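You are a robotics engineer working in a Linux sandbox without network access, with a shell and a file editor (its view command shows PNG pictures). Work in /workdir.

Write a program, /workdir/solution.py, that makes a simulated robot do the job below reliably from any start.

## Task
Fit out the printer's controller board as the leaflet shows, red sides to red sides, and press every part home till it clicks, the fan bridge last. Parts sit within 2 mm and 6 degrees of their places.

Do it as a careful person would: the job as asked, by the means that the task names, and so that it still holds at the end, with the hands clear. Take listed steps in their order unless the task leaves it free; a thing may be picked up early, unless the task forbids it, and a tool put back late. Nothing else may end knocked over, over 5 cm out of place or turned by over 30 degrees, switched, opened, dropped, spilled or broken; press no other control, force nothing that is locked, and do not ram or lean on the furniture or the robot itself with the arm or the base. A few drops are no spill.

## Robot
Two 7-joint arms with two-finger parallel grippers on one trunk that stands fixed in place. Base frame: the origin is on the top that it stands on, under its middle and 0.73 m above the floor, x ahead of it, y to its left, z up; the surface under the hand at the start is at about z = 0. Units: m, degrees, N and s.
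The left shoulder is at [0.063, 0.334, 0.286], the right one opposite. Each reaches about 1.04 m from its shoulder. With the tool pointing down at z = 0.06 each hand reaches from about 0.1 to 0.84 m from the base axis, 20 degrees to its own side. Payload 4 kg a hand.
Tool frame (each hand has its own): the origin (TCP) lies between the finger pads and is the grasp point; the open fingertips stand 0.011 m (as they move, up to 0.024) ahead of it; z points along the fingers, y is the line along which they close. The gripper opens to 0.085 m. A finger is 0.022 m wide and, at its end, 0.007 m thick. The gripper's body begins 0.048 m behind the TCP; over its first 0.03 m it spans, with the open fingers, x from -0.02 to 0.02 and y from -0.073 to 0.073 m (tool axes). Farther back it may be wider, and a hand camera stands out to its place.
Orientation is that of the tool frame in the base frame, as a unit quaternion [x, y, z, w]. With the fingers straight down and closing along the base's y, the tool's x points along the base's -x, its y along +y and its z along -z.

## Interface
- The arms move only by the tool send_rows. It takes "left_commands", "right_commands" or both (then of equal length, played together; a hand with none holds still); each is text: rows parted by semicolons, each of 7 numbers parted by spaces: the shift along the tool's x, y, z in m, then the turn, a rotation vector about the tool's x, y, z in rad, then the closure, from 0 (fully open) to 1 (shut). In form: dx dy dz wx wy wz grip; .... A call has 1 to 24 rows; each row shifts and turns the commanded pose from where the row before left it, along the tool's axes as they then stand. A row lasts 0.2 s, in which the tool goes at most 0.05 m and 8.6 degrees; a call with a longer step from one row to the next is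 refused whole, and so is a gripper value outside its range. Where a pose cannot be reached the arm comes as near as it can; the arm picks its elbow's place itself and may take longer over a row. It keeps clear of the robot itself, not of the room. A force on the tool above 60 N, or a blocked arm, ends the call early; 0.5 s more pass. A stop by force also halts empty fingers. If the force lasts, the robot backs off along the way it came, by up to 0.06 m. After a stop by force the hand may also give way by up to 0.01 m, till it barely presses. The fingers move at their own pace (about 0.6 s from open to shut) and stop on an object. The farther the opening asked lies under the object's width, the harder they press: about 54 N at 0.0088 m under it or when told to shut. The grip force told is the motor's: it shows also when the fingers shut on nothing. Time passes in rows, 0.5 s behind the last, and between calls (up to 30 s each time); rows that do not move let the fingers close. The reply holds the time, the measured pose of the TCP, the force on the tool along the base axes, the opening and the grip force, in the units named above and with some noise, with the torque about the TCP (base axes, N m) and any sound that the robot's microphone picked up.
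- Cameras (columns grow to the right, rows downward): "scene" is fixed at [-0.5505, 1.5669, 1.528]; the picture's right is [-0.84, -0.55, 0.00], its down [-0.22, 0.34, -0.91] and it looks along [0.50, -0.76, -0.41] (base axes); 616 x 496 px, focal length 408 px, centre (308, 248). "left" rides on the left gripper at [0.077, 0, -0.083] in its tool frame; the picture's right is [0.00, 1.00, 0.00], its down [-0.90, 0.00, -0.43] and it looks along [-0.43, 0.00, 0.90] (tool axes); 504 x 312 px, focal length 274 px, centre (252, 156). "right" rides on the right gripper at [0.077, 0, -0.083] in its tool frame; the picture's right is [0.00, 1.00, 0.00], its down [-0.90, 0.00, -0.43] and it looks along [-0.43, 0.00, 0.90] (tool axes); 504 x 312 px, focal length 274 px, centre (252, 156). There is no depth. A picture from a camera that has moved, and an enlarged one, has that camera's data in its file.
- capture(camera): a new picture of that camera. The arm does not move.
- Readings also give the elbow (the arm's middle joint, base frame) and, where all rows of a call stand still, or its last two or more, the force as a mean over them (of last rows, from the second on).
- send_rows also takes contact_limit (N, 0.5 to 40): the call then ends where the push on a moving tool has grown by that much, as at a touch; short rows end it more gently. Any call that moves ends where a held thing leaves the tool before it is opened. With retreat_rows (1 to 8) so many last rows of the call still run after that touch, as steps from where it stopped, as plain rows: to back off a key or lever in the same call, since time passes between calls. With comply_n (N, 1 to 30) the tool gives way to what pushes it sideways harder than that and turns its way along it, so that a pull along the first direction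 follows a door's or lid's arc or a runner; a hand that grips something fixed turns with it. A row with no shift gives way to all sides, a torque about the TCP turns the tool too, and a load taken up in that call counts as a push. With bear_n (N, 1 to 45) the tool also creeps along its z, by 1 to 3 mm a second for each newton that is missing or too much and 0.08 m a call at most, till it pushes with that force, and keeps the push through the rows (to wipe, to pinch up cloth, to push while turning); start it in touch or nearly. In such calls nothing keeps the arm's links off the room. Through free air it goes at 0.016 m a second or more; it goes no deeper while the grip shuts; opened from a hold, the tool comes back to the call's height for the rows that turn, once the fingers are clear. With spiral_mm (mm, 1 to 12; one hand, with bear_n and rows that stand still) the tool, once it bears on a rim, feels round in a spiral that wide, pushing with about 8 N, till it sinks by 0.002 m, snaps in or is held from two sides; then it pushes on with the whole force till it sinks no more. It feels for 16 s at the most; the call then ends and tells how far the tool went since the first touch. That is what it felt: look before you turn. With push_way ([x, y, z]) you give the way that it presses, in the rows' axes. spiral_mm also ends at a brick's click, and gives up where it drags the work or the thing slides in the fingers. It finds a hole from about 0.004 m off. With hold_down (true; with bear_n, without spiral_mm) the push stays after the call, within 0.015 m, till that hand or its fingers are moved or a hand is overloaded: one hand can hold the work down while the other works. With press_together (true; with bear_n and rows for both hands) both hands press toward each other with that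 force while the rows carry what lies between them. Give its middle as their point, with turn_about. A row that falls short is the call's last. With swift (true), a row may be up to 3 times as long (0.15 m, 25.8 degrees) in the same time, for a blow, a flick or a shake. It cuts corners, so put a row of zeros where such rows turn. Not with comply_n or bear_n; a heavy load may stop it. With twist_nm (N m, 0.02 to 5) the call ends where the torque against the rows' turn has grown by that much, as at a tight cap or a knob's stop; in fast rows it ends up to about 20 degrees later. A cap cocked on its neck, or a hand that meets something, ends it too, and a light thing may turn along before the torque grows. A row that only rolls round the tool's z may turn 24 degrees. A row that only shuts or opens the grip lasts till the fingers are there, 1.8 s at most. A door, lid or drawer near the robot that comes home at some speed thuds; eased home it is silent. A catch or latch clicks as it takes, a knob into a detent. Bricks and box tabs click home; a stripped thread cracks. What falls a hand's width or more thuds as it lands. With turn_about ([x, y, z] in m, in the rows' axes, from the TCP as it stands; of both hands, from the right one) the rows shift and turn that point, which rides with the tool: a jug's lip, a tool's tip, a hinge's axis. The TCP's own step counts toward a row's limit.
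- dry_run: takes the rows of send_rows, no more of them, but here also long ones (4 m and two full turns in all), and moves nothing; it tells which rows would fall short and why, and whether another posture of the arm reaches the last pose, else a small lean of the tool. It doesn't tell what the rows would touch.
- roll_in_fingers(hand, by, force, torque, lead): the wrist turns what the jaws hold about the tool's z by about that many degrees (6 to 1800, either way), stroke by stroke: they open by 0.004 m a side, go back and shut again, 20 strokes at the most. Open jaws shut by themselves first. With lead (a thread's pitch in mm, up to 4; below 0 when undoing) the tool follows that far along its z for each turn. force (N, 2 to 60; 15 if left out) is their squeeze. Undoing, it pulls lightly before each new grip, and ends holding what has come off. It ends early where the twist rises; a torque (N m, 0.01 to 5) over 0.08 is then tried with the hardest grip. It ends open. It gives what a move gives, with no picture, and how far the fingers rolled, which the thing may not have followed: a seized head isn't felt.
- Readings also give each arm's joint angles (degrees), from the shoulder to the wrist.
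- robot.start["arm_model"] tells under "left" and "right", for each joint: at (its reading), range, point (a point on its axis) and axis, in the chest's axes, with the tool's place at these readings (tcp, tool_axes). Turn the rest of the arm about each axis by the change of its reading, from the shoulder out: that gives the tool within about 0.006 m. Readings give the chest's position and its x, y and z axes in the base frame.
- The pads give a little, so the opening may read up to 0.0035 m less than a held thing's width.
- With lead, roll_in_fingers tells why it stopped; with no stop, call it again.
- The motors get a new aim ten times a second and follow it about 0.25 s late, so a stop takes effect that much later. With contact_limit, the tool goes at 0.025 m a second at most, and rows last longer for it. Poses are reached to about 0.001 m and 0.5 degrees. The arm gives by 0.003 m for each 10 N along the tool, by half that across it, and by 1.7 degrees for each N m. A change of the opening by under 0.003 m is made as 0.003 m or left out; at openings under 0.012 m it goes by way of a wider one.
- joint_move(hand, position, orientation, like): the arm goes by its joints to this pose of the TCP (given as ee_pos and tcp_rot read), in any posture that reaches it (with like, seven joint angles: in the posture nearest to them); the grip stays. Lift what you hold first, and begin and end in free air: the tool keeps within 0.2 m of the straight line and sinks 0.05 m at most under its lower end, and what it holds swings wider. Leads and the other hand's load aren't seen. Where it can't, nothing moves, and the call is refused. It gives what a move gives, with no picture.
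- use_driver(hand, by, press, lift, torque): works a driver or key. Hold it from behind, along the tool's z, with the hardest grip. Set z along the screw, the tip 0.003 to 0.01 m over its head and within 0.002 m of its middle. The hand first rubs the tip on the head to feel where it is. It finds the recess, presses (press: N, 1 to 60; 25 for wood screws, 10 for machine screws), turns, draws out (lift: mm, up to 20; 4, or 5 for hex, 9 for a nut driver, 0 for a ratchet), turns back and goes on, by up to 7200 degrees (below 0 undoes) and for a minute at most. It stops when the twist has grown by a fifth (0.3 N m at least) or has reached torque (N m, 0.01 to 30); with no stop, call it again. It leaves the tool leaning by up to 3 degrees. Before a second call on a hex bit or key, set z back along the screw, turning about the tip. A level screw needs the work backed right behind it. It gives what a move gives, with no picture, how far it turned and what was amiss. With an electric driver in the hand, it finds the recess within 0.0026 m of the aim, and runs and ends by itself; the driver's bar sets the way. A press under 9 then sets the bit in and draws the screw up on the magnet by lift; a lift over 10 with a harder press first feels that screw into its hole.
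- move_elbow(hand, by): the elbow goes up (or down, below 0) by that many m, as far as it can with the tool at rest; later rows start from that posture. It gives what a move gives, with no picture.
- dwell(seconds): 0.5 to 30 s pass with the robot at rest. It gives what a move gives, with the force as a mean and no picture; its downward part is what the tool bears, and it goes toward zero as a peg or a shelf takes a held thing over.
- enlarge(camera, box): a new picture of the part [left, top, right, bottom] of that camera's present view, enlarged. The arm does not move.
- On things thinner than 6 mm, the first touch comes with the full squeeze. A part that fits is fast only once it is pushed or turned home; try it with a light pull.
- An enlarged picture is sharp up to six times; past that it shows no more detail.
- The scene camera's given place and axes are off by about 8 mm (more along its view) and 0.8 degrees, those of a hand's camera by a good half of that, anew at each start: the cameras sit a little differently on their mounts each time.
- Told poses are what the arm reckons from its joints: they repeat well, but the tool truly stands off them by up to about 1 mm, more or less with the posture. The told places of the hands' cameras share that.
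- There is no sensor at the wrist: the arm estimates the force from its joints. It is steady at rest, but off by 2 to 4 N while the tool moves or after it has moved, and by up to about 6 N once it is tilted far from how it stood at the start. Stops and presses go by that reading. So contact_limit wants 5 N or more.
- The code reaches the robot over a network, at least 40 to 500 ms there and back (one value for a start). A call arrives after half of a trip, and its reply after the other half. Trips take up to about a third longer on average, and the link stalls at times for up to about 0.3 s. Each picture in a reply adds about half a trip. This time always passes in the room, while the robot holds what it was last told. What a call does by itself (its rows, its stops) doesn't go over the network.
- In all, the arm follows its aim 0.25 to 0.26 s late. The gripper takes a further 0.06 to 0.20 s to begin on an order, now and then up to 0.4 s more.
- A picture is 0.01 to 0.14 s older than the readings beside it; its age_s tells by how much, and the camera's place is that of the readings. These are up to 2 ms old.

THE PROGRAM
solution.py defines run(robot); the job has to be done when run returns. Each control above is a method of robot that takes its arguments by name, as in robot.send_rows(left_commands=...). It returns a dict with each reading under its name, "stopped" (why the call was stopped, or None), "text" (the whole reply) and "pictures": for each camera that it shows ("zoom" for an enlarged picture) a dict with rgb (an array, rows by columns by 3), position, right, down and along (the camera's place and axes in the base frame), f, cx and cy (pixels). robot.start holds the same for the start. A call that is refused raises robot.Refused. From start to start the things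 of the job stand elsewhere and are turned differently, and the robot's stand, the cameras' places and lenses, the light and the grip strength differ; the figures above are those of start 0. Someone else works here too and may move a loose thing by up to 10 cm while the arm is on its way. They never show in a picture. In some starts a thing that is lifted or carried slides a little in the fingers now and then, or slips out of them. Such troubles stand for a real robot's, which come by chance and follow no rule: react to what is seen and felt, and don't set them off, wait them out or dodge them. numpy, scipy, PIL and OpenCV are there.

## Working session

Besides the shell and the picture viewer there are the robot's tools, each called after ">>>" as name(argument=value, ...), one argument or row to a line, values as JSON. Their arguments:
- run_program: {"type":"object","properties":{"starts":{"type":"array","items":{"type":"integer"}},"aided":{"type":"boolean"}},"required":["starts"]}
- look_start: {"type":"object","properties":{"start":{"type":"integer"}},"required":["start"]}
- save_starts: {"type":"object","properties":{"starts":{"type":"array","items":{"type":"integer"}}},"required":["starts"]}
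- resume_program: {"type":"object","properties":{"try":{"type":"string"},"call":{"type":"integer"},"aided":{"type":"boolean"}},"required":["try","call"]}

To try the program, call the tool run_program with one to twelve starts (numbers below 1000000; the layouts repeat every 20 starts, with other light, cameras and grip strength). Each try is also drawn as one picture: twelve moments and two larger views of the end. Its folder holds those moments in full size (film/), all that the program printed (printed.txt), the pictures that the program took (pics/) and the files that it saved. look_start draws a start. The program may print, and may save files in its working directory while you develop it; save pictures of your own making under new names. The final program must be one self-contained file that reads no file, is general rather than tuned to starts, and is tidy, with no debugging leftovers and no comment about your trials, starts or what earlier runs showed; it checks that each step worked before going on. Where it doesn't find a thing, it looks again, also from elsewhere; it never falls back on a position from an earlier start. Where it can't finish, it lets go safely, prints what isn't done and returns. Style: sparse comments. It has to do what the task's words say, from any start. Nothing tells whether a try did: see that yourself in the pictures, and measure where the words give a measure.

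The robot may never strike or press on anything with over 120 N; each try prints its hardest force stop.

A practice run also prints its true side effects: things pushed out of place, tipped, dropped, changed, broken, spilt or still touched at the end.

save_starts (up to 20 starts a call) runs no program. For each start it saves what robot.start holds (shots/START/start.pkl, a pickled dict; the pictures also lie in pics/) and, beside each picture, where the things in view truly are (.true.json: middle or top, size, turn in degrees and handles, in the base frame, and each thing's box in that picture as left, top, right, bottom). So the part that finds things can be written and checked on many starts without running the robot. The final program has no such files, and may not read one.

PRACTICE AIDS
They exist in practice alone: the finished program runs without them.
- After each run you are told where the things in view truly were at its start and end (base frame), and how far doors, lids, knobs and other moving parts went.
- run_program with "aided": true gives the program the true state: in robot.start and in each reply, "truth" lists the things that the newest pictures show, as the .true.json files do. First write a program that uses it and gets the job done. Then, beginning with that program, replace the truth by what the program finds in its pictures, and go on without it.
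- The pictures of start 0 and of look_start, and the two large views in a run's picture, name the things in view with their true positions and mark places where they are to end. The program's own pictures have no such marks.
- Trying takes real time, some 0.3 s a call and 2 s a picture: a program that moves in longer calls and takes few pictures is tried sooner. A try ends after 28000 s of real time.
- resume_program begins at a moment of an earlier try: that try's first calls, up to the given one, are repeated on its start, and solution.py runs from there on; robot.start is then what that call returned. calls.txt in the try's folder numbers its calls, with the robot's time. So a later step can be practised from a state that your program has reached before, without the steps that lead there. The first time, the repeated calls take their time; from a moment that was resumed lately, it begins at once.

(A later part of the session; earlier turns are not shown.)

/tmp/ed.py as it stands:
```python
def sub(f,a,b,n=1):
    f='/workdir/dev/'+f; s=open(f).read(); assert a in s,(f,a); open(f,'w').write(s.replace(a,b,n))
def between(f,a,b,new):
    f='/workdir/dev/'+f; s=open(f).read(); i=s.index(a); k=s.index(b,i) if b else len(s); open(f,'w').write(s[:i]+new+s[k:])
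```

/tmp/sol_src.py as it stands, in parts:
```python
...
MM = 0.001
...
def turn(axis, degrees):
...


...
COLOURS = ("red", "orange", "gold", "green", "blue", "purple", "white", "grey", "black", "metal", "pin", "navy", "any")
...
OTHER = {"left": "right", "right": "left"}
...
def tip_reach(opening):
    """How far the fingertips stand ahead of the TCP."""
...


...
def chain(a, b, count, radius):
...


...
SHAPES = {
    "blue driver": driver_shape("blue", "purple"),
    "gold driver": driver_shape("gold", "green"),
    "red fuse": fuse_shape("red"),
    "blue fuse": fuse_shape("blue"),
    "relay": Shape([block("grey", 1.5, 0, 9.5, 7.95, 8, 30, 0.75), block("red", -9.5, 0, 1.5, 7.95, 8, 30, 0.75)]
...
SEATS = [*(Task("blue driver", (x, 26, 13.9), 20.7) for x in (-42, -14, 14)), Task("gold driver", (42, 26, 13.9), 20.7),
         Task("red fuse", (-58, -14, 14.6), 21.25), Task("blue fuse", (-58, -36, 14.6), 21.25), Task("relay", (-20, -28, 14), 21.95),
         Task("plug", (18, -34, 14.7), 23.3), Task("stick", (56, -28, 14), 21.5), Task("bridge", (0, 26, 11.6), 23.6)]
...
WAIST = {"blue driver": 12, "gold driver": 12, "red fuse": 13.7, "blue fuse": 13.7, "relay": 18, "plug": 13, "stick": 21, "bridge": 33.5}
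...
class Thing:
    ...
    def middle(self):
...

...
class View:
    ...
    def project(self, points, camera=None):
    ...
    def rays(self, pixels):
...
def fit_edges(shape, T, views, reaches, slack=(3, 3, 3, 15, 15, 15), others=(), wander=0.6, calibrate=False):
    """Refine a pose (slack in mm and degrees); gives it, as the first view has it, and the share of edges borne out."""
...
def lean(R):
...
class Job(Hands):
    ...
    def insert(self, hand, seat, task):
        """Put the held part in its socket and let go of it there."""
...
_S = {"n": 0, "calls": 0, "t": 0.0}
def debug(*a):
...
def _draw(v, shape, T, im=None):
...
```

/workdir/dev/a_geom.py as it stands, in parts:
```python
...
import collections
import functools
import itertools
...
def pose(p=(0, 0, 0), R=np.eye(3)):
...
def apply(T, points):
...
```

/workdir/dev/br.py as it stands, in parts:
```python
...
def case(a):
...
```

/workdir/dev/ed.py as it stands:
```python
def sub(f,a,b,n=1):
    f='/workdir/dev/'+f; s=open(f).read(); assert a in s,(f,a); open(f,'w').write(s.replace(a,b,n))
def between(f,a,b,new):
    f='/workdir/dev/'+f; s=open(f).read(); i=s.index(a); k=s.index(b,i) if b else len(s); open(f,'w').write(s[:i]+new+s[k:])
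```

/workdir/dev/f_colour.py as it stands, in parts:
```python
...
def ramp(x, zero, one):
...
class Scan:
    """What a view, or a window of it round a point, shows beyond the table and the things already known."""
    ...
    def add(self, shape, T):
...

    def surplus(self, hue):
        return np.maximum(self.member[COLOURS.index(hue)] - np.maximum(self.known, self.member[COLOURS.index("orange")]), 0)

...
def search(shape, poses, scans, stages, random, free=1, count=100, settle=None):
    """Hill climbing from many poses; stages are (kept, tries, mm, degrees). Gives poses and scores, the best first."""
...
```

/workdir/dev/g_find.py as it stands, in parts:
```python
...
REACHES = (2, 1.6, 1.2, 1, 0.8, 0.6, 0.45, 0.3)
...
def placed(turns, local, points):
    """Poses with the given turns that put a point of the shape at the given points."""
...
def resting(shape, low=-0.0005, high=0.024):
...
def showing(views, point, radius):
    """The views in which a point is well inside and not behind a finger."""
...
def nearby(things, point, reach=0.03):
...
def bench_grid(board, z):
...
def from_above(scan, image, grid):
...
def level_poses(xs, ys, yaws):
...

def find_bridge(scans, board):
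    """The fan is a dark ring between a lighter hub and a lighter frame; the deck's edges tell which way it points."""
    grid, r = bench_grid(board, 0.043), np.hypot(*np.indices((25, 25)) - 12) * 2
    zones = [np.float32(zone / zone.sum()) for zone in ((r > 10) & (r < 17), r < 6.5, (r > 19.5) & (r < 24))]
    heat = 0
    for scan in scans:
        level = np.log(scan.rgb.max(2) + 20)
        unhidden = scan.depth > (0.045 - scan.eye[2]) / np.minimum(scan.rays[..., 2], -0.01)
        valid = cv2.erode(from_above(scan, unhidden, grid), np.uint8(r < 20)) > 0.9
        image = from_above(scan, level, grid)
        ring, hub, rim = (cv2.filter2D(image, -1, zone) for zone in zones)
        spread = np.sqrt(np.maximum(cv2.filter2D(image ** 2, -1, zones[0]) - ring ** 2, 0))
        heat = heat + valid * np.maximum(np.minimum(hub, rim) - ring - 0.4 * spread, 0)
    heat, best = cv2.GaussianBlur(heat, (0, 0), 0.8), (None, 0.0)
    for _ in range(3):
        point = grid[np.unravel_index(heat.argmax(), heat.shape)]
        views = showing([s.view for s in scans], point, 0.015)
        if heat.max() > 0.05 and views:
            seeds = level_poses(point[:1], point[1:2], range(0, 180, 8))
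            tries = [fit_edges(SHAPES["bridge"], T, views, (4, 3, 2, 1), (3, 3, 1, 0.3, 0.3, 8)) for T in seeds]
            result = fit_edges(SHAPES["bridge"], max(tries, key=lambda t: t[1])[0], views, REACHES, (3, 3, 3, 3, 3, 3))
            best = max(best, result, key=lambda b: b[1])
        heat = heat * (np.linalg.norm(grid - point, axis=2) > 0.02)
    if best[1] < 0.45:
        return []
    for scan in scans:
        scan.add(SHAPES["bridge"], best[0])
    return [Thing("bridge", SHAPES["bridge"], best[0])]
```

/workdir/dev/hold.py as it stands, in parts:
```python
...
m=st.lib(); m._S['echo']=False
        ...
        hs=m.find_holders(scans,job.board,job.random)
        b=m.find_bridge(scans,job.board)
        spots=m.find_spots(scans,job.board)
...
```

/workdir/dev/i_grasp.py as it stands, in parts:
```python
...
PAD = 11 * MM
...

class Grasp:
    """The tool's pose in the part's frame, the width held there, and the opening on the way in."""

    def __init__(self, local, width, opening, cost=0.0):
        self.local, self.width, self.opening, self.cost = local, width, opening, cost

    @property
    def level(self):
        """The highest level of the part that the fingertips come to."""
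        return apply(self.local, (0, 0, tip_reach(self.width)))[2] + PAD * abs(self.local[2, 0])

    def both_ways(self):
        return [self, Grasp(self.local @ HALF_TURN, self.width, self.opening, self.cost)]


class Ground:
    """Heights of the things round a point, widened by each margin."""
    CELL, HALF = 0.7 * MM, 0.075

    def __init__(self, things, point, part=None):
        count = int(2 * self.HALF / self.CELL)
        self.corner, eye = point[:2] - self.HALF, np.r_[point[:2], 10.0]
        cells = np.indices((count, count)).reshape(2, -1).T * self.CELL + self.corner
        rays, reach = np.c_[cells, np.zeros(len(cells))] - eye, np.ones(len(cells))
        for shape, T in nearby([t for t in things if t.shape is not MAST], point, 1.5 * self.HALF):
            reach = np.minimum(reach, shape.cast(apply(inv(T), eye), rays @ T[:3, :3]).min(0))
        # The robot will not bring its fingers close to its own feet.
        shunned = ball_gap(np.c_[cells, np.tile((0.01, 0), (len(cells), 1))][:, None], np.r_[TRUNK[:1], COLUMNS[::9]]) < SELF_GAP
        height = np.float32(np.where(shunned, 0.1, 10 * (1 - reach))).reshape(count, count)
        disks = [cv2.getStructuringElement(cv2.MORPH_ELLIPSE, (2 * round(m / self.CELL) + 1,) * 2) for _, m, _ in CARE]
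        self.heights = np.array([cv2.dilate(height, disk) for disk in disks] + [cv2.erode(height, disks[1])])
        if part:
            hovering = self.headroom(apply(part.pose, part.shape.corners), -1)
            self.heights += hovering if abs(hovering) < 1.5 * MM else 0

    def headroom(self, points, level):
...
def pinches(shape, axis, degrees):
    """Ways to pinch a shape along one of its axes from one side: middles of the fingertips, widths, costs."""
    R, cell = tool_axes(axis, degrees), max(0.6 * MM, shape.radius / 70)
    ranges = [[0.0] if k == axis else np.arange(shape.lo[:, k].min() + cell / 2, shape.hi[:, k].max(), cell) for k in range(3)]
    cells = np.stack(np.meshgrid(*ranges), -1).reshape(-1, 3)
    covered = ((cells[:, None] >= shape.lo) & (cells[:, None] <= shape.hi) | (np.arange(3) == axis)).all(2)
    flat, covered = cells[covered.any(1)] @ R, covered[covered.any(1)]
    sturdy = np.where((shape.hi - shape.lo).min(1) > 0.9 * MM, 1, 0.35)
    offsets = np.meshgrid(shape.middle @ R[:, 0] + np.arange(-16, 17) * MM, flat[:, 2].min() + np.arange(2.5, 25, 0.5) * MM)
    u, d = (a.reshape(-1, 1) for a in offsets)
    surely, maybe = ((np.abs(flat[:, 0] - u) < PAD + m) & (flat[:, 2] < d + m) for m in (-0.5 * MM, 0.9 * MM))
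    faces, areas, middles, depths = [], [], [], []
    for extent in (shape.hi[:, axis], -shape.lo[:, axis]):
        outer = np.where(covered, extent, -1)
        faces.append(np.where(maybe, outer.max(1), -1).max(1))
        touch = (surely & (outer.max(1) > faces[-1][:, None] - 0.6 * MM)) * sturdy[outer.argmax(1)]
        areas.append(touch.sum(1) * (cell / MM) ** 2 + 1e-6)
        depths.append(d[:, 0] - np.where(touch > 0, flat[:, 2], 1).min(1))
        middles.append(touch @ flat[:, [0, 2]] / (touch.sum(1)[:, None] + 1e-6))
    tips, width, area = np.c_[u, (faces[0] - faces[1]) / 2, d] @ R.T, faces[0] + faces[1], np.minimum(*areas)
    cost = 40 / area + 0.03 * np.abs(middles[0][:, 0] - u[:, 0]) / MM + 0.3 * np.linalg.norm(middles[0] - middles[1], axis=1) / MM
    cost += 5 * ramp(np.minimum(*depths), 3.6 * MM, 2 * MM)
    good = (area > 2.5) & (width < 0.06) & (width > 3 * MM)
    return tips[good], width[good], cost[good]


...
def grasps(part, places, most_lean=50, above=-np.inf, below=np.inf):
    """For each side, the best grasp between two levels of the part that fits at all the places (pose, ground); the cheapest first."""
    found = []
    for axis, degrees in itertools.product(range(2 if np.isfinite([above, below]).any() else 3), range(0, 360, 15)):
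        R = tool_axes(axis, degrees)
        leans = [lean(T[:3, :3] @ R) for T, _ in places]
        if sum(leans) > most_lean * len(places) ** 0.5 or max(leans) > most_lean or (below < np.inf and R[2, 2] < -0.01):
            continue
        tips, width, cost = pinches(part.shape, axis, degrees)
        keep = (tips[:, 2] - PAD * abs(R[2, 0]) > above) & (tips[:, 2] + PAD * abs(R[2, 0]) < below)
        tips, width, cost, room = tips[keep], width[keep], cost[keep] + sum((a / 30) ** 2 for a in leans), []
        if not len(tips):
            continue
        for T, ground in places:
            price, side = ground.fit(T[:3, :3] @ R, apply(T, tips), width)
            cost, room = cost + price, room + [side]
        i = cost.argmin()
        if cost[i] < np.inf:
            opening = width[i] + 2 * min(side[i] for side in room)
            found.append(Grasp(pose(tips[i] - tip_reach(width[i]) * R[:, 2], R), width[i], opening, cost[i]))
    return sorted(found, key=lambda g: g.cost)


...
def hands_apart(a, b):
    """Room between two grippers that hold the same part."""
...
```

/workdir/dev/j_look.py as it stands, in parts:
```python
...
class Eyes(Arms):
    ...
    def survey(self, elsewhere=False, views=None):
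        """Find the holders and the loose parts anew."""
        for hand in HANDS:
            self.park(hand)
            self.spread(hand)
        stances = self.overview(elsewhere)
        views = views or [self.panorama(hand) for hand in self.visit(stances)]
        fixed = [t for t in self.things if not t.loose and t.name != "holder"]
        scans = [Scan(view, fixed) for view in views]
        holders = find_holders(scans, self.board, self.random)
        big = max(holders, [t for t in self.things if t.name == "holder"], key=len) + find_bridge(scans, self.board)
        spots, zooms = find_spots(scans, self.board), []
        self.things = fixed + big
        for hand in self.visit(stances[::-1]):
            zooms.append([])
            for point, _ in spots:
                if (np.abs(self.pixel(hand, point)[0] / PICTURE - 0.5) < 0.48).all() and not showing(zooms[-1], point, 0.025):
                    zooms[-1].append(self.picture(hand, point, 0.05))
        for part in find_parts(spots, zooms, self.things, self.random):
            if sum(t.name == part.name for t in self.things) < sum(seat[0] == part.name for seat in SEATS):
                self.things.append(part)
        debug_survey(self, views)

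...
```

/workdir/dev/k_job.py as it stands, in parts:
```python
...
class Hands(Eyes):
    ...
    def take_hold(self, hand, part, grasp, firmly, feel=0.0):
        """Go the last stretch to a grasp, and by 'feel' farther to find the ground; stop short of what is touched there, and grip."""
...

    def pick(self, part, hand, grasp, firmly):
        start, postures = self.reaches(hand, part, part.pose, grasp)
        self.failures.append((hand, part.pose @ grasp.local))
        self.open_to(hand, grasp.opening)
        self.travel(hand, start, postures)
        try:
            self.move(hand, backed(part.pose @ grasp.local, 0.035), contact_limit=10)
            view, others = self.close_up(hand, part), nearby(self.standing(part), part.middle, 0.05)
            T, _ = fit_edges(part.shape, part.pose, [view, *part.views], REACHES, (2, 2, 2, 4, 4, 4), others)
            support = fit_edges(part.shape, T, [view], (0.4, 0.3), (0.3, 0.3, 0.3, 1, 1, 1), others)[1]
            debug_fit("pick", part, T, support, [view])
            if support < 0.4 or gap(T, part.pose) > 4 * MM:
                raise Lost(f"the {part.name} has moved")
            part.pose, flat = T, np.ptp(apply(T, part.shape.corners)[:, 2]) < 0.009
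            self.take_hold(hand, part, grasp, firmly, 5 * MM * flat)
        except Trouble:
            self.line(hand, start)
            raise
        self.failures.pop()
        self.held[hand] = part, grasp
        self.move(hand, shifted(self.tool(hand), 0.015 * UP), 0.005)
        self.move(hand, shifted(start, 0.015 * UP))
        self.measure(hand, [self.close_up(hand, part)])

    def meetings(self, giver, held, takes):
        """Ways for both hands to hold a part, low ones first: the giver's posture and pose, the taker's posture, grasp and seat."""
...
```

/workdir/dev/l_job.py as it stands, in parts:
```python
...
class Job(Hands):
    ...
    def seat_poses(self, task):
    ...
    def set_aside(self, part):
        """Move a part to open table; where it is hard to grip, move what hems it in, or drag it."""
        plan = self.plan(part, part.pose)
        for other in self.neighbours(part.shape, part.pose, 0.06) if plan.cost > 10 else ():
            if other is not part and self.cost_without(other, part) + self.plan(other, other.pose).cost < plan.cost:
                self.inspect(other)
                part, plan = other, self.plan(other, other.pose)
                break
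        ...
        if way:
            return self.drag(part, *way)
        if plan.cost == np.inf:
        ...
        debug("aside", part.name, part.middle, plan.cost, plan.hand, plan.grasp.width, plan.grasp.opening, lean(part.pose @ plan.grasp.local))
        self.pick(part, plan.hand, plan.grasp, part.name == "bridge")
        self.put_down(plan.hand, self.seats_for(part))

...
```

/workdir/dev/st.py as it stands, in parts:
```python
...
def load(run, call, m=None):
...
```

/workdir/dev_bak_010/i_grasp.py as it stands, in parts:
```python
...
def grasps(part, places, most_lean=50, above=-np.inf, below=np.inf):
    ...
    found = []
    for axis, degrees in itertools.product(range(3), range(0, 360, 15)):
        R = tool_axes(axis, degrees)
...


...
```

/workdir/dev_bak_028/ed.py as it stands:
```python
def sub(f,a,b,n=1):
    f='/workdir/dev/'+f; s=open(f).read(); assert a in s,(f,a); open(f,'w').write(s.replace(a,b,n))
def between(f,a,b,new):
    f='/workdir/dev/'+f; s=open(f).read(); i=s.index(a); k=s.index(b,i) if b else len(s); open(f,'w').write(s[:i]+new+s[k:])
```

View /workdir/pics/v.png

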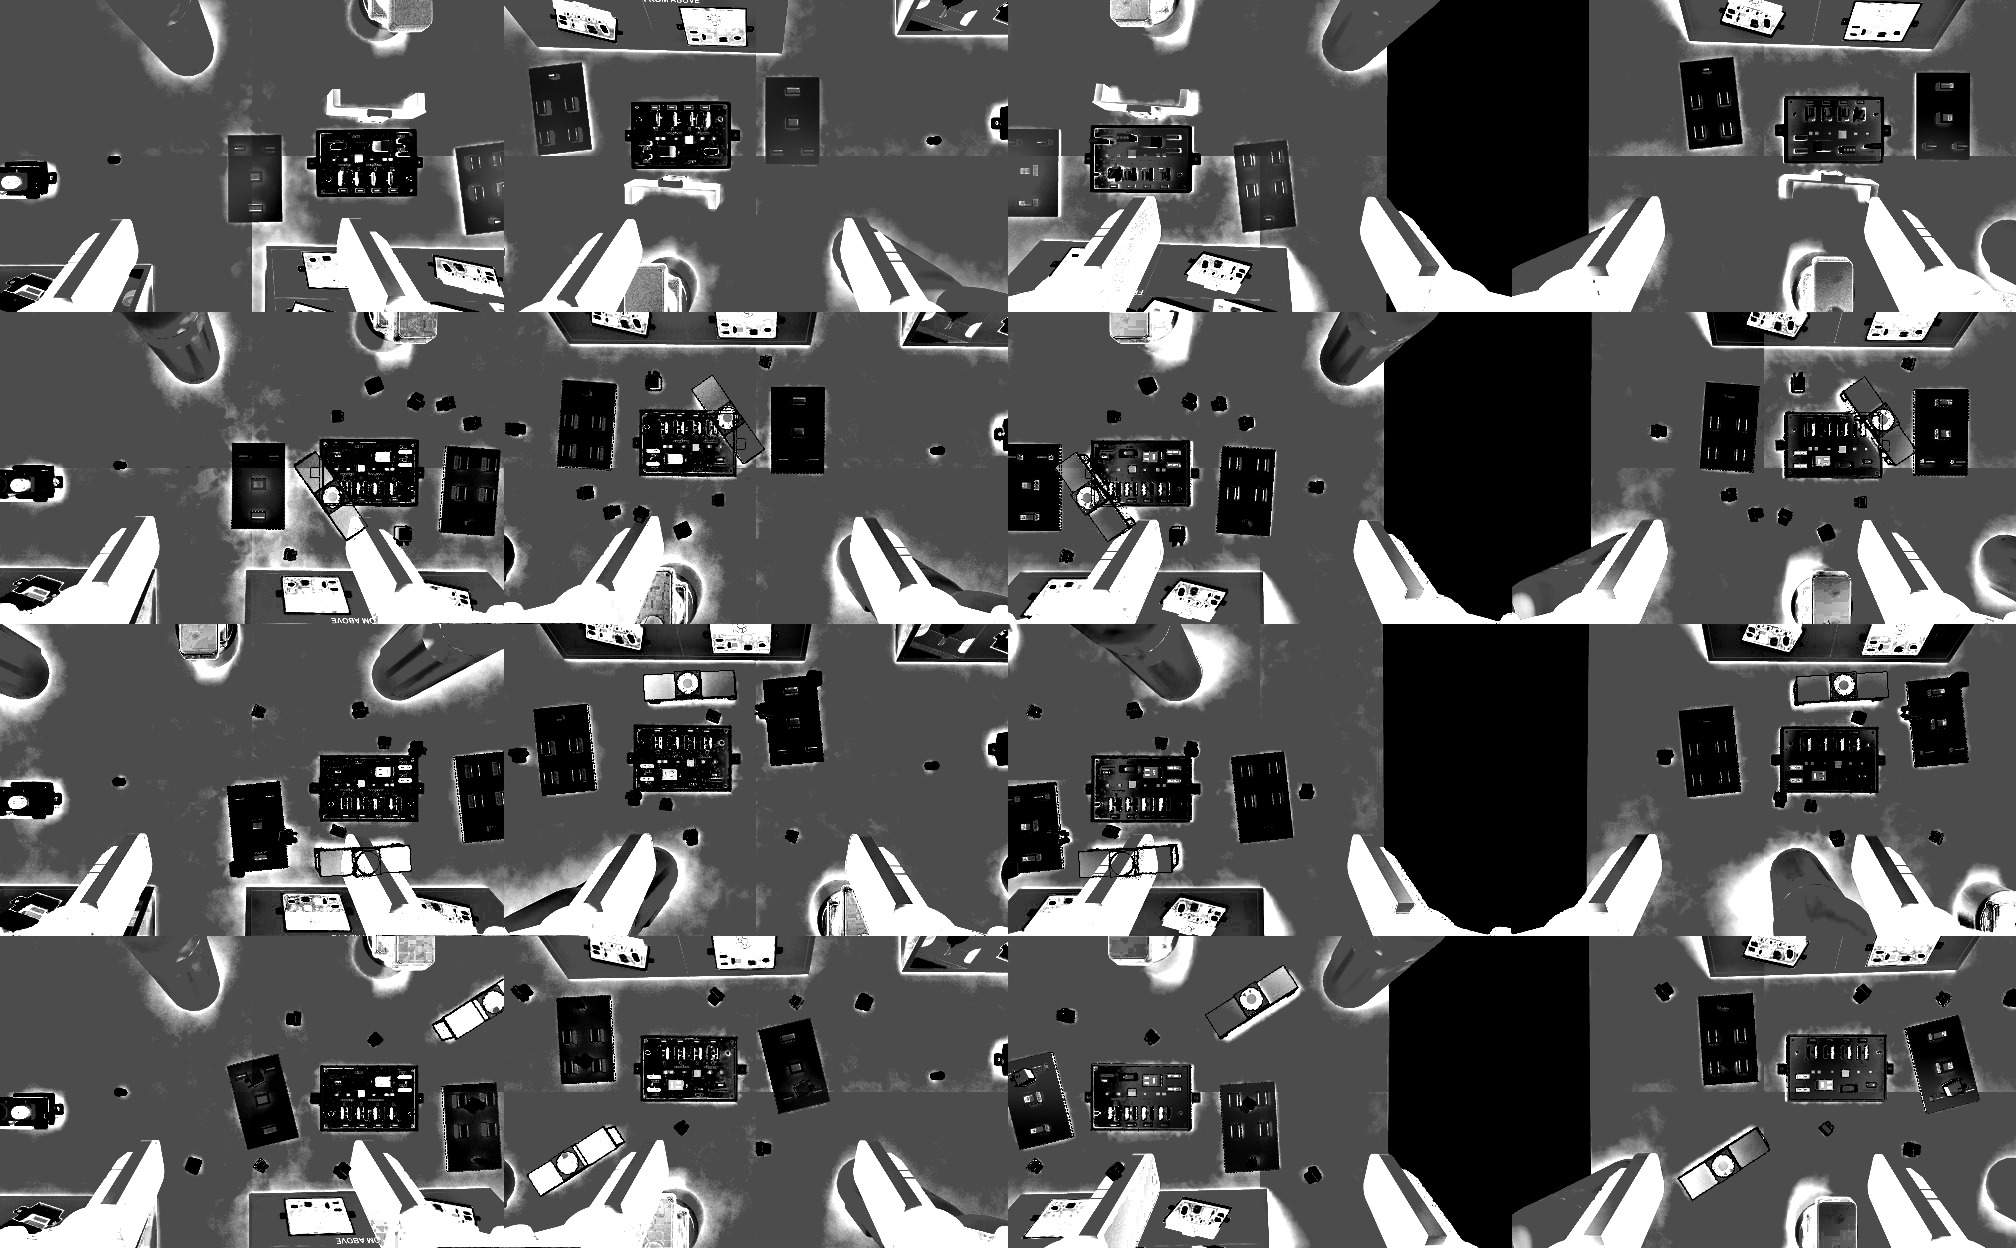

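```bash
cd /workdir/dev; python3 - <<'E'
from ed import *
between('g_find.py','def find_bridge',None,'''def fan_guesses(scans, board):
    """Groups of poses for an upright bridge, whose fan is a dark ring between a lighter hub and a lighter frame."""
    grid, r = bench_grid(board, 0.043), np.hypot(*np.indices((25, 25)) - 12) * 2
    zones = [np.float32(zone / zone.sum()) for zone in ((r > 10) & (r < 17), r < 6.5, (r > 19.5) & (r < 24))]
    heat = 0
    for scan in scans:
        level = np.log(scan.rgb.max(2) + 20)
        unhidden = scan.depth > (0.045 - scan.eye[2]) / np.minimum(scan.rays[..., 2], -0.01)
        valid = cv2.erode(from_above(scan, unhidden, grid), np.uint8(r < 20)) > 0.9
        image = from_above(scan, level, grid)
        ring, hub, rim = (cv2.filter2D(image, -1, zone) for zone in zones)
        spread = np.sqrt(np.maximum(cv2.filter2D(image ** 2, -1, zones[0]) - ring ** 2, 0))
        heat = heat + valid * np.maximum(np.minimum(hub, rim) - ring - 0.4 * spread, 0)
    heat = cv2.GaussianBlur(heat, (0, 0), 0.8)
    for _ in range(3):
        point = grid[np.unravel_index(heat.argmax(), heat.shape)]
        yield level_poses(point[:1], point[1:2], range(0, 180, 8))
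        heat = heat * (np.linalg.norm(grid - point, axis=2) > 0.02)


def dark_guesses(scans, board, random):
    """Groups of poses, any way up, in which the bridge would explain what is darker than the table round it."""
    shape, scans = SHAPES["bridge"], [scan.darkness() for scan in scans]
    for _ in range(3):
        angles = np.c_[90 * random.integers(4, size=20000) + random.normal(0, 10, 20000), random.uniform(0, 180, 20000)]
        points = random.uniform((0.05, -0.3, 0.02), (0.45, 0.3, 0.05), (len(angles), 3)) + [0, board.pose[1, 3], 0]
        seeds = placed(Rotation.from_euler("xz", angles, degrees=True).as_matrix(), shape.middle, points)
        stages = [(80, 20, 8, 10), (40, 30, 5, 8), (24, 40, 3, 6), (16, 40, 2, 4), (12, 40, 1, 2)]
        poses = search(shape, seeds, scans, stages, random, count=150, settle=resting(shape, 0, 0.04))[0]
        yield poses
        for scan in scans:
            scan.add(shape, poses[0])


def find_bridge(scans, things, board, random):
    shape, best = SHAPES["bridge"], (None, 0.0)
    for seeds in itertools.chain(fan_guesses(scans, board), dark_guesses(scans, board, random)):
        point = apply(seeds[0], shape.middle)
        views, others = showing([s.view for s in scans], point, 0.015), nearby(things, point, 0.1)
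        tries = [fit_edges(shape, T, views, (5, 4, 3, 2, 1.5, 1), (5, 5, 5, 8, 4, 8)) for T in seeds]
        for T, _ in sorted(tries, key=lambda t: -t[1])[:2]:
            best = max(best, fit_edges(shape, T, views, (3,) + REACHES, (3, 3, 3, 5, 5, 5), others), key=lambda b: b[1])
        debug("bridge", best[1], point, max(t[1] for t in tries))
        if best[1] > 0.6:
            break
    if best[1] < 0.45:
        return []
    for scan in scans:
        scan.add(shape, best[0])
    return [Thing("bridge", shape, best[0])]
''')
sub('j_look.py','find_bridge(scans, self.board)','find_bridge(scans, fixed, self.board, self.random)')
sub('f_colour.py','''    def surplus(self, hue):''','''    def darkness(self):
        """A copy in which what is plain and darker than the table round it passes for every colour."""
        twin, top = copy.copy(self), self.rgb.max(2)
        table = self.member[COLOURS.index("grey")] * ramp(top, 90, 120) * (self.depth == 9)
        shade = top * (cv2.GaussianBlur(table, (0, 0), 25) + 0.01) / (cv2.GaussianBlur(top * table, (0, 0), 25) + 1.5)
        dark = ramp(np.ptp(self.rgb, axis=2) / (top + 25), 0.24, 0.12) * (0.45 + 0.55 * ramp(shade, 0.95, 0.65))
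        twin.member, twin.known, twin.depth, twin.maps = np.array([dark] * len(COLOURS)), 0 * top, self.depth.copy(), {}
        return twin

    def surplus(self, hue):''')
sub('a_geom.py','import functools','import copy\nimport functools')
E
sed -i 's/m.find_bridge(scans,job.board)/m.find_bridge(scans,fixed,job.board,job.random)/' hold.py
cat > /tmp/fb.py <<'E'
import sys; sys.path.insert(0,'/workdir/dev'); from br import *
m._S['echo']=True
rows=[]
for a in sys.argv[1:]:
    job,views=case(a)
    fixed=[t for t in job.things if not t.loose]
    scans=[m.Scan(v,fixed) for v in views]
    t=time.time(); b=m.find_bridge(scans,fixed,job.board,job.random)
    print(a,round(time.time()-t,1),[((x.middle*1000).round(),round(180-m.lean(x.pose))) for x in b],[(x.middle*1000).round() for x in job.things if x.name=='bridge'])
    ims=[]
    for v in views[:4]:
        im=m._draw(v,b[0].shape,b[0].pose) if b else v.rgb[:,:,::-1]
        c=v.project(b[0].middle if b else job.board.middle)
        ims.append(cv2.resize(cv2.getRectSubPix(np.ascontiguousarray(im),(300,200),(float(c[0]),float(c[1]))),None,fx=1.5,fy=1.5))
    rows.append(np.hstack(ims))
cv2.imwrite('/workdir/pics/v.png',np.vstack(rows))
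E
python3 /tmp/fb.py 030_start18/pan004.pkl
```

```text
030_start18/pan004.pkl 17.0 [] []
7  0.022] 0.228
[0 0s] bridge 0.2782 [ 0.285 -0.015  0.022] 0.2653
[0 0s] bridge 0.2966 [ 0.285 -0.041  0.022] 0.2688
[0 0s] bridge 0.3317 [ 0.167 -0.016  0.027] 0.2462
[0 0s] bridge 0.3317 [ 0.412 -0.115  0.053] 0.2339
[0 0s] bridge 0.3317 [0.039 0.031 0.025] 0.182
```

View /workdir/pics/v.png

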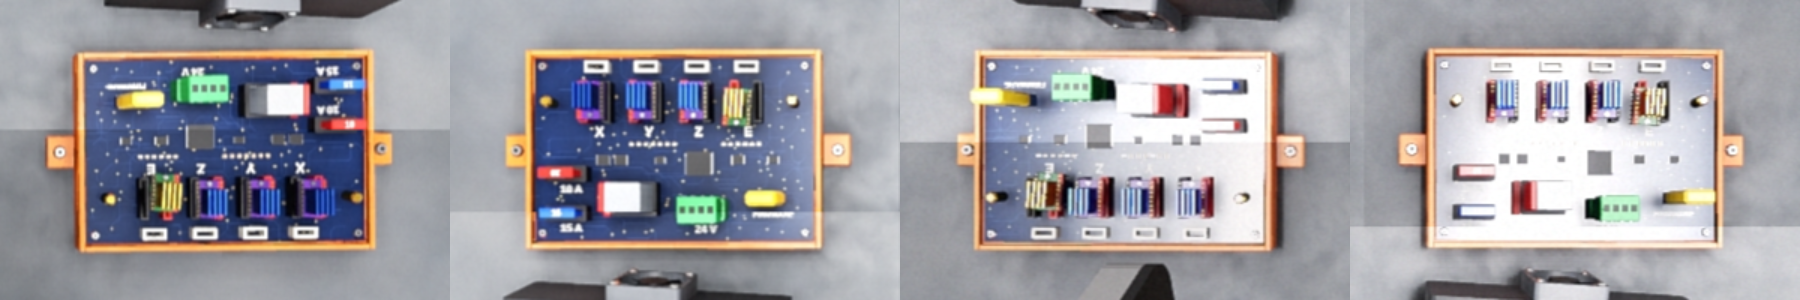

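```bash
cd /workdir/dev; python3 - <<'E'
from ed import *
between('g_find.py','        stages = [(80, 20, 8, 10)','def find_bridge','''        T = search(shape, seeds, scans, [(80, 20, 8, 10), (30, 30, 5, 8), (10, 40, 3, 4)], random, settle=settle)[0][0]
        rolled = placed(np.array([T[:3, :3] @ turn((1, 0, 0), a) for a in range(0, 360, 12)]), shape.middle, apply(T, shape.middle))
        yield [search(shape, S[None], scans, [(1, 60, 5, 2), (1, 60, 3, 2), (1, 60, 1.5, 1)], random, settle=settle)[0][0] for S in rolled]
        for scan in scans:
            scan.add(shape, T)


''')
sub('g_find.py','''    shape, scans = SHAPES["bridge"], [scan.darkness() for scan in scans]
''','''    shape, scans = SHAPES["bridge"], [scan.darkness() for scan in scans]
    settle = resting(shape, 0, 0.04)
''')
E
python3 /tmp/fb.py 030_start18/pan004.pkl | cat
```

```text
[0 0s] bridge 0.2488 [ 0.283 -0.067  0.022] 0.228
[0 0s] bridge 0.2782 [ 0.285 -0.015  0.022] 0.2653
[0 0s] bridge 0.2966 [ 0.285 -0.041  0.022] 0.2688
[0 0s] bridge 0.7103 [ 0.166 -0.013  0.027] 0.7049
030_start18/pan004.pkl 11.3 [(array([167., -14.,  19.]), 83)] []
```

View /workdir/pics/v.png

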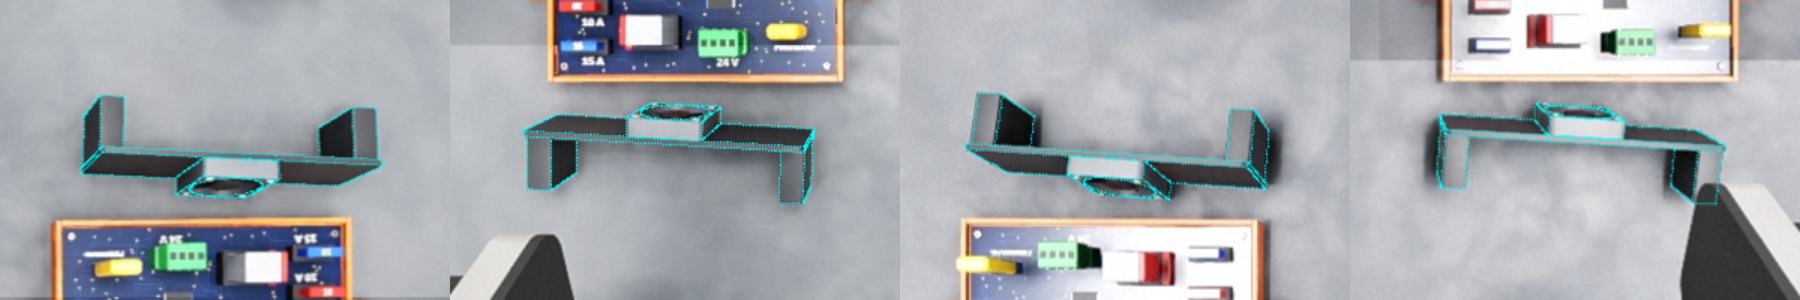

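```bash
cd /workdir/dev; python3 - <<'E'
from ed import *
between('i_grasp.py','    @property\n    def level','    def both_ways','''    @property
    def level(self):
        return levels(apply(self.local, (0, 0, tip_reach(self.width))), self.local)[1]

''')
sub('i_grasp.py','''class Grasp:''','''def levels(tips, R):
    """The lowest and the highest level of a part that fingertips take up; at the bridge's ends they leave every level free."""
    spread = PAD * abs(R[2, 0]) + (abs(R[2, 1]) > 0.9)
    return tips[..., 2] - spread, (tips[..., 2] + spread) * (np.abs(tips[..., 0]) < 0.055)


class Grasp:''')
sub('i_grasp.py','itertools.product(range(2 if np.isfinite([above, below]).any() else 3), range(0, 360, 15))','itertools.product(range(3), range(0, 360, 15))')
sub('i_grasp.py','''        keep = (tips[:, 2] - PAD * abs(R[2, 0]) > above) & (tips[:, 2] + PAD * abs(R[2, 0]) < below)
''','''        lowest, highest = levels(tips, R)
        keep = (lowest > above) & (highest < below)
''')
sub('i_grasp.py','''    offsets = np.meshgrid(shape.middle @ R[:, 0] + np.arange(-16, 17) * MM, flat[:, 2].min() + np.arange(2.5, 25, 0.5) * MM)
    u, d = (a.reshape(-1, 1) for a in offsets)
''','''    offsets = np.meshgrid(np.arange(-16, 17) * max(MM, np.ptp(flat[:, 0]) / 36), np.arange(2.5, 25, 0.5) * MM)
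    aside, deeper = (a.reshape(-1, 1) for a in offsets)
    u, d = shape.middle @ R[:, 0] + aside, flat[:, 2].min() + deeper
''')
sub('i_grasp.py','''    cost += 5 * ramp(np.minimum(*depths), 3.6 * MM, 2 * MM)
''','''    cost += 5 * ramp(np.minimum(*depths), 3.6 * MM, 2 * MM) + ramp(np.abs(aside[:, 0]), 0.016, 0.06)
''')
sub('i_grasp.py','''    CELL, HALF = 0.7 * MM, 0.075

    def __init__(self, things, point, part=None):
        count = int(2 * self.HALF / self.CELL)
        self.corner, eye = point[:2] - self.HALF,''','''    CELL = 0.7 * MM

    def __init__(self, things, point, part=None):
        half = max(0.075, part.shape.radius + 0.04 if part else 0)
        count = int(2 * half / self.CELL)
        self.corner, eye = point[:2] - half,''')
sub('i_grasp.py','1.5 * self.HALF','1.5 * half')
sub('k_job.py','self.take_hold(hand, part, grasp, firmly, 5 * MM * flat)','self.take_hold(hand, part, grasp, firmly or part.name == "bridge", 5 * MM * flat)')
sub('k_job.py','def pick(self, part, hand, grasp, firmly):','def pick(self, part, hand, grasp, firmly=False):')
sub('l_job.py','self.pick(part, plan.hand, plan.grasp, part.name == "bridge")','self.pick(part, plan.hand, plan.grasp)')
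E
cat > /tmp/mcbr.py <<'E'
import sys,time; sys.path.insert(0,'/workdir/dev'); import st, numpy as np
m,job=st.load('030_start18',1023)
for h in m.HANDS: job.reply[h+'_joint angles']=np.degrees(m.PARKED)
rng=np.random.default_rng(int(sys.argv[1])); sh=m.SHAPES['bridge']; seats=job.seat_poses(m.SEATS[-1])
for k in range(int(sys.argv[2])):
    roll=rng.choice([83,-83,96,180,45,120,20]); R=m.turn(m.UP,rng.normal(90,35))@m.turn((0,1,0),rng.normal(0,4))@m.turn((1,0,0),roll)
    p=np.array([rng.uniform(0.12,0.39),-0.025+rng.uniform(-0.12,0.12),0.1])
    T=m.placed(R[None],sh.middle,p)[0]; part=m.Thing('bridge',sh,T)
    T[2,3]-=m.Ground(job.things,p,part).headroom(m.apply(T,sh.points),2)
    if part.middle[2]>0.075: continue
    job.things.append(part); t=time.time()
    plan=job.plan(part,T,seats); aside=job.plan(part,T); n=None
    if plan.cost<99 and plan.seat is None:
        held=plan.grasp; job.held[plan.hand]=part,held
        level = max(held.level + 1.3 * m.MM, (m.WAIST[part.name] + 0.7) * m.MM)
        takes=[(g,S) for g,S in job.takes(m.OTHER[plan.hand],part,seats,level) if m.hands_apart(held,g)>0]
        M=takes and job.meetings(plan.hand,held,takes); n=len(takes),len(M),M and (M[0][1][:3,3]*1000).round()
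        job.held[plan.hand]=None
    print(roll,(part.middle*1000).round(),'plan %.1f aside %.1f'%(plan.cost,aside.cost),plan.grasp and ((plan.grasp.local[:3,3]*1000).round(),round(plan.grasp.width*1000),round(m.lean(T@plan.grasp.local))),n,round(time.time()-t))
    job.things.remove(part)
E
python3 /tmp/mcbr.py 0 20 | sed 's/array//g'
```

```text
120 [124.  50.  29.] plan 6.0 aside 1.4 (([-58.,  41.,  32.]), 3, 30) (4, 24, ([399., 131., 123.])) 4
45 [317. -15.  47.] plan 7.3 aside 0.9 (([-76.,  19.,  16.]), 33, 45) (4, 24, ([ 173., -158.,  153.])) 4
180 [ 351. -137.   27.] plan 4.6 aside 1.6 (([-71.,   0.,   1.]), 33, 15) (4, 24, ([354., 187., 185.])) 7
20 [353. -15.  48.] plan 0.9 aside 0.5 (([ 0.,  1., 58.]), 40, 6) None 3
83 [154.  16.  35.] plan 5.1 aside 0.5 (([-58.,  41.,  32.]), 3, 7) (4, 24, ([375., 129., 144.])) 3
96 [224.  94.  52.] plan 5.0 aside 0.5 (([-58.,  41.,  32.]), 3, 7) (4, 24, ([ 375., -189.,  153.])) 2
120 [306. -52.  46.] plan 6.0 aside 1.8 (([-58.,  41.,  32.]), 3, 30) (4, 24, ([381., 154., 152.])) 3
20 [262. -71.  53.] plan 0.9 aside 0.5 (([ 0.,  1., 58.]), 40, 5) None 2
96 [217.  -8.  67.] plan 5.0 aside 0.5 (([-58.,  41.,  32.]), 3, 7) (4, 24, ([ 296., -179.,  173.])) 3
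180 [211. -51.  58.] plan 4.4 aside 1.4 (([66.,  0.,  2.]), 33, 5) (4, 24, ([229., 185., 218.])) 5
96 [143.  55.  32.] plan 5.1 aside 0.5 (([-76.,  19.,  16.]), 33, 9) (4, 24, ([412.,  93., 144.])) 3
20 [ 357. -131.   32.] plan 1.0 aside 0.6 (([ 0.,  1., 58.]), 40, 7) None 2
45 [335. -90.  44.] plan 7.3 aside 0.8 (([-58.,  41.,  32.]), 3, 45) (4, 24, ([205., 170., 143.])) 2
96 [ 174. -123.   35.] plan 5.1 aside 0.5 (([-58.,  41.,  32.]), 3, 6) (4, 24, ([ 202., -183.,  158.])) 2
45 [174.  81.  28.] plan 7.5 aside 0.9 (([76., 19., 16.]), 33, 47) (4, 24, ([300., 123., 169.])) 2
45 [290.  78.  57.] plan 7.2 aside 0.9 (([84., 13., 16.]), 33, 47) (4, 24, ([313., 104., 152.])) 3
96 [389.  83.  66.] plan 5.1 aside 0.7 (([-76.,  19.,  16.]), 33, 10) (4, 24, ([416., 152., 140.])) 2
180 [254. -18.  66.] plan 4.3 aside 1.3 (([66.,  0.,  2.]), 33, 0) (4, 20, ([382., 147., 162.])) 6
-83 [312.  79.  61.] plan 5.1 aside 0.5 (([-58., -41.,  32.]), 3, 8) (4, 24, ([265., 133., 143.])) 5
120 [370.  87.  35.] plan 6.4 aside inf (([76., 19., 16.]), 33, 36) (4, 24, ([333., 166., 116.])) 3
```

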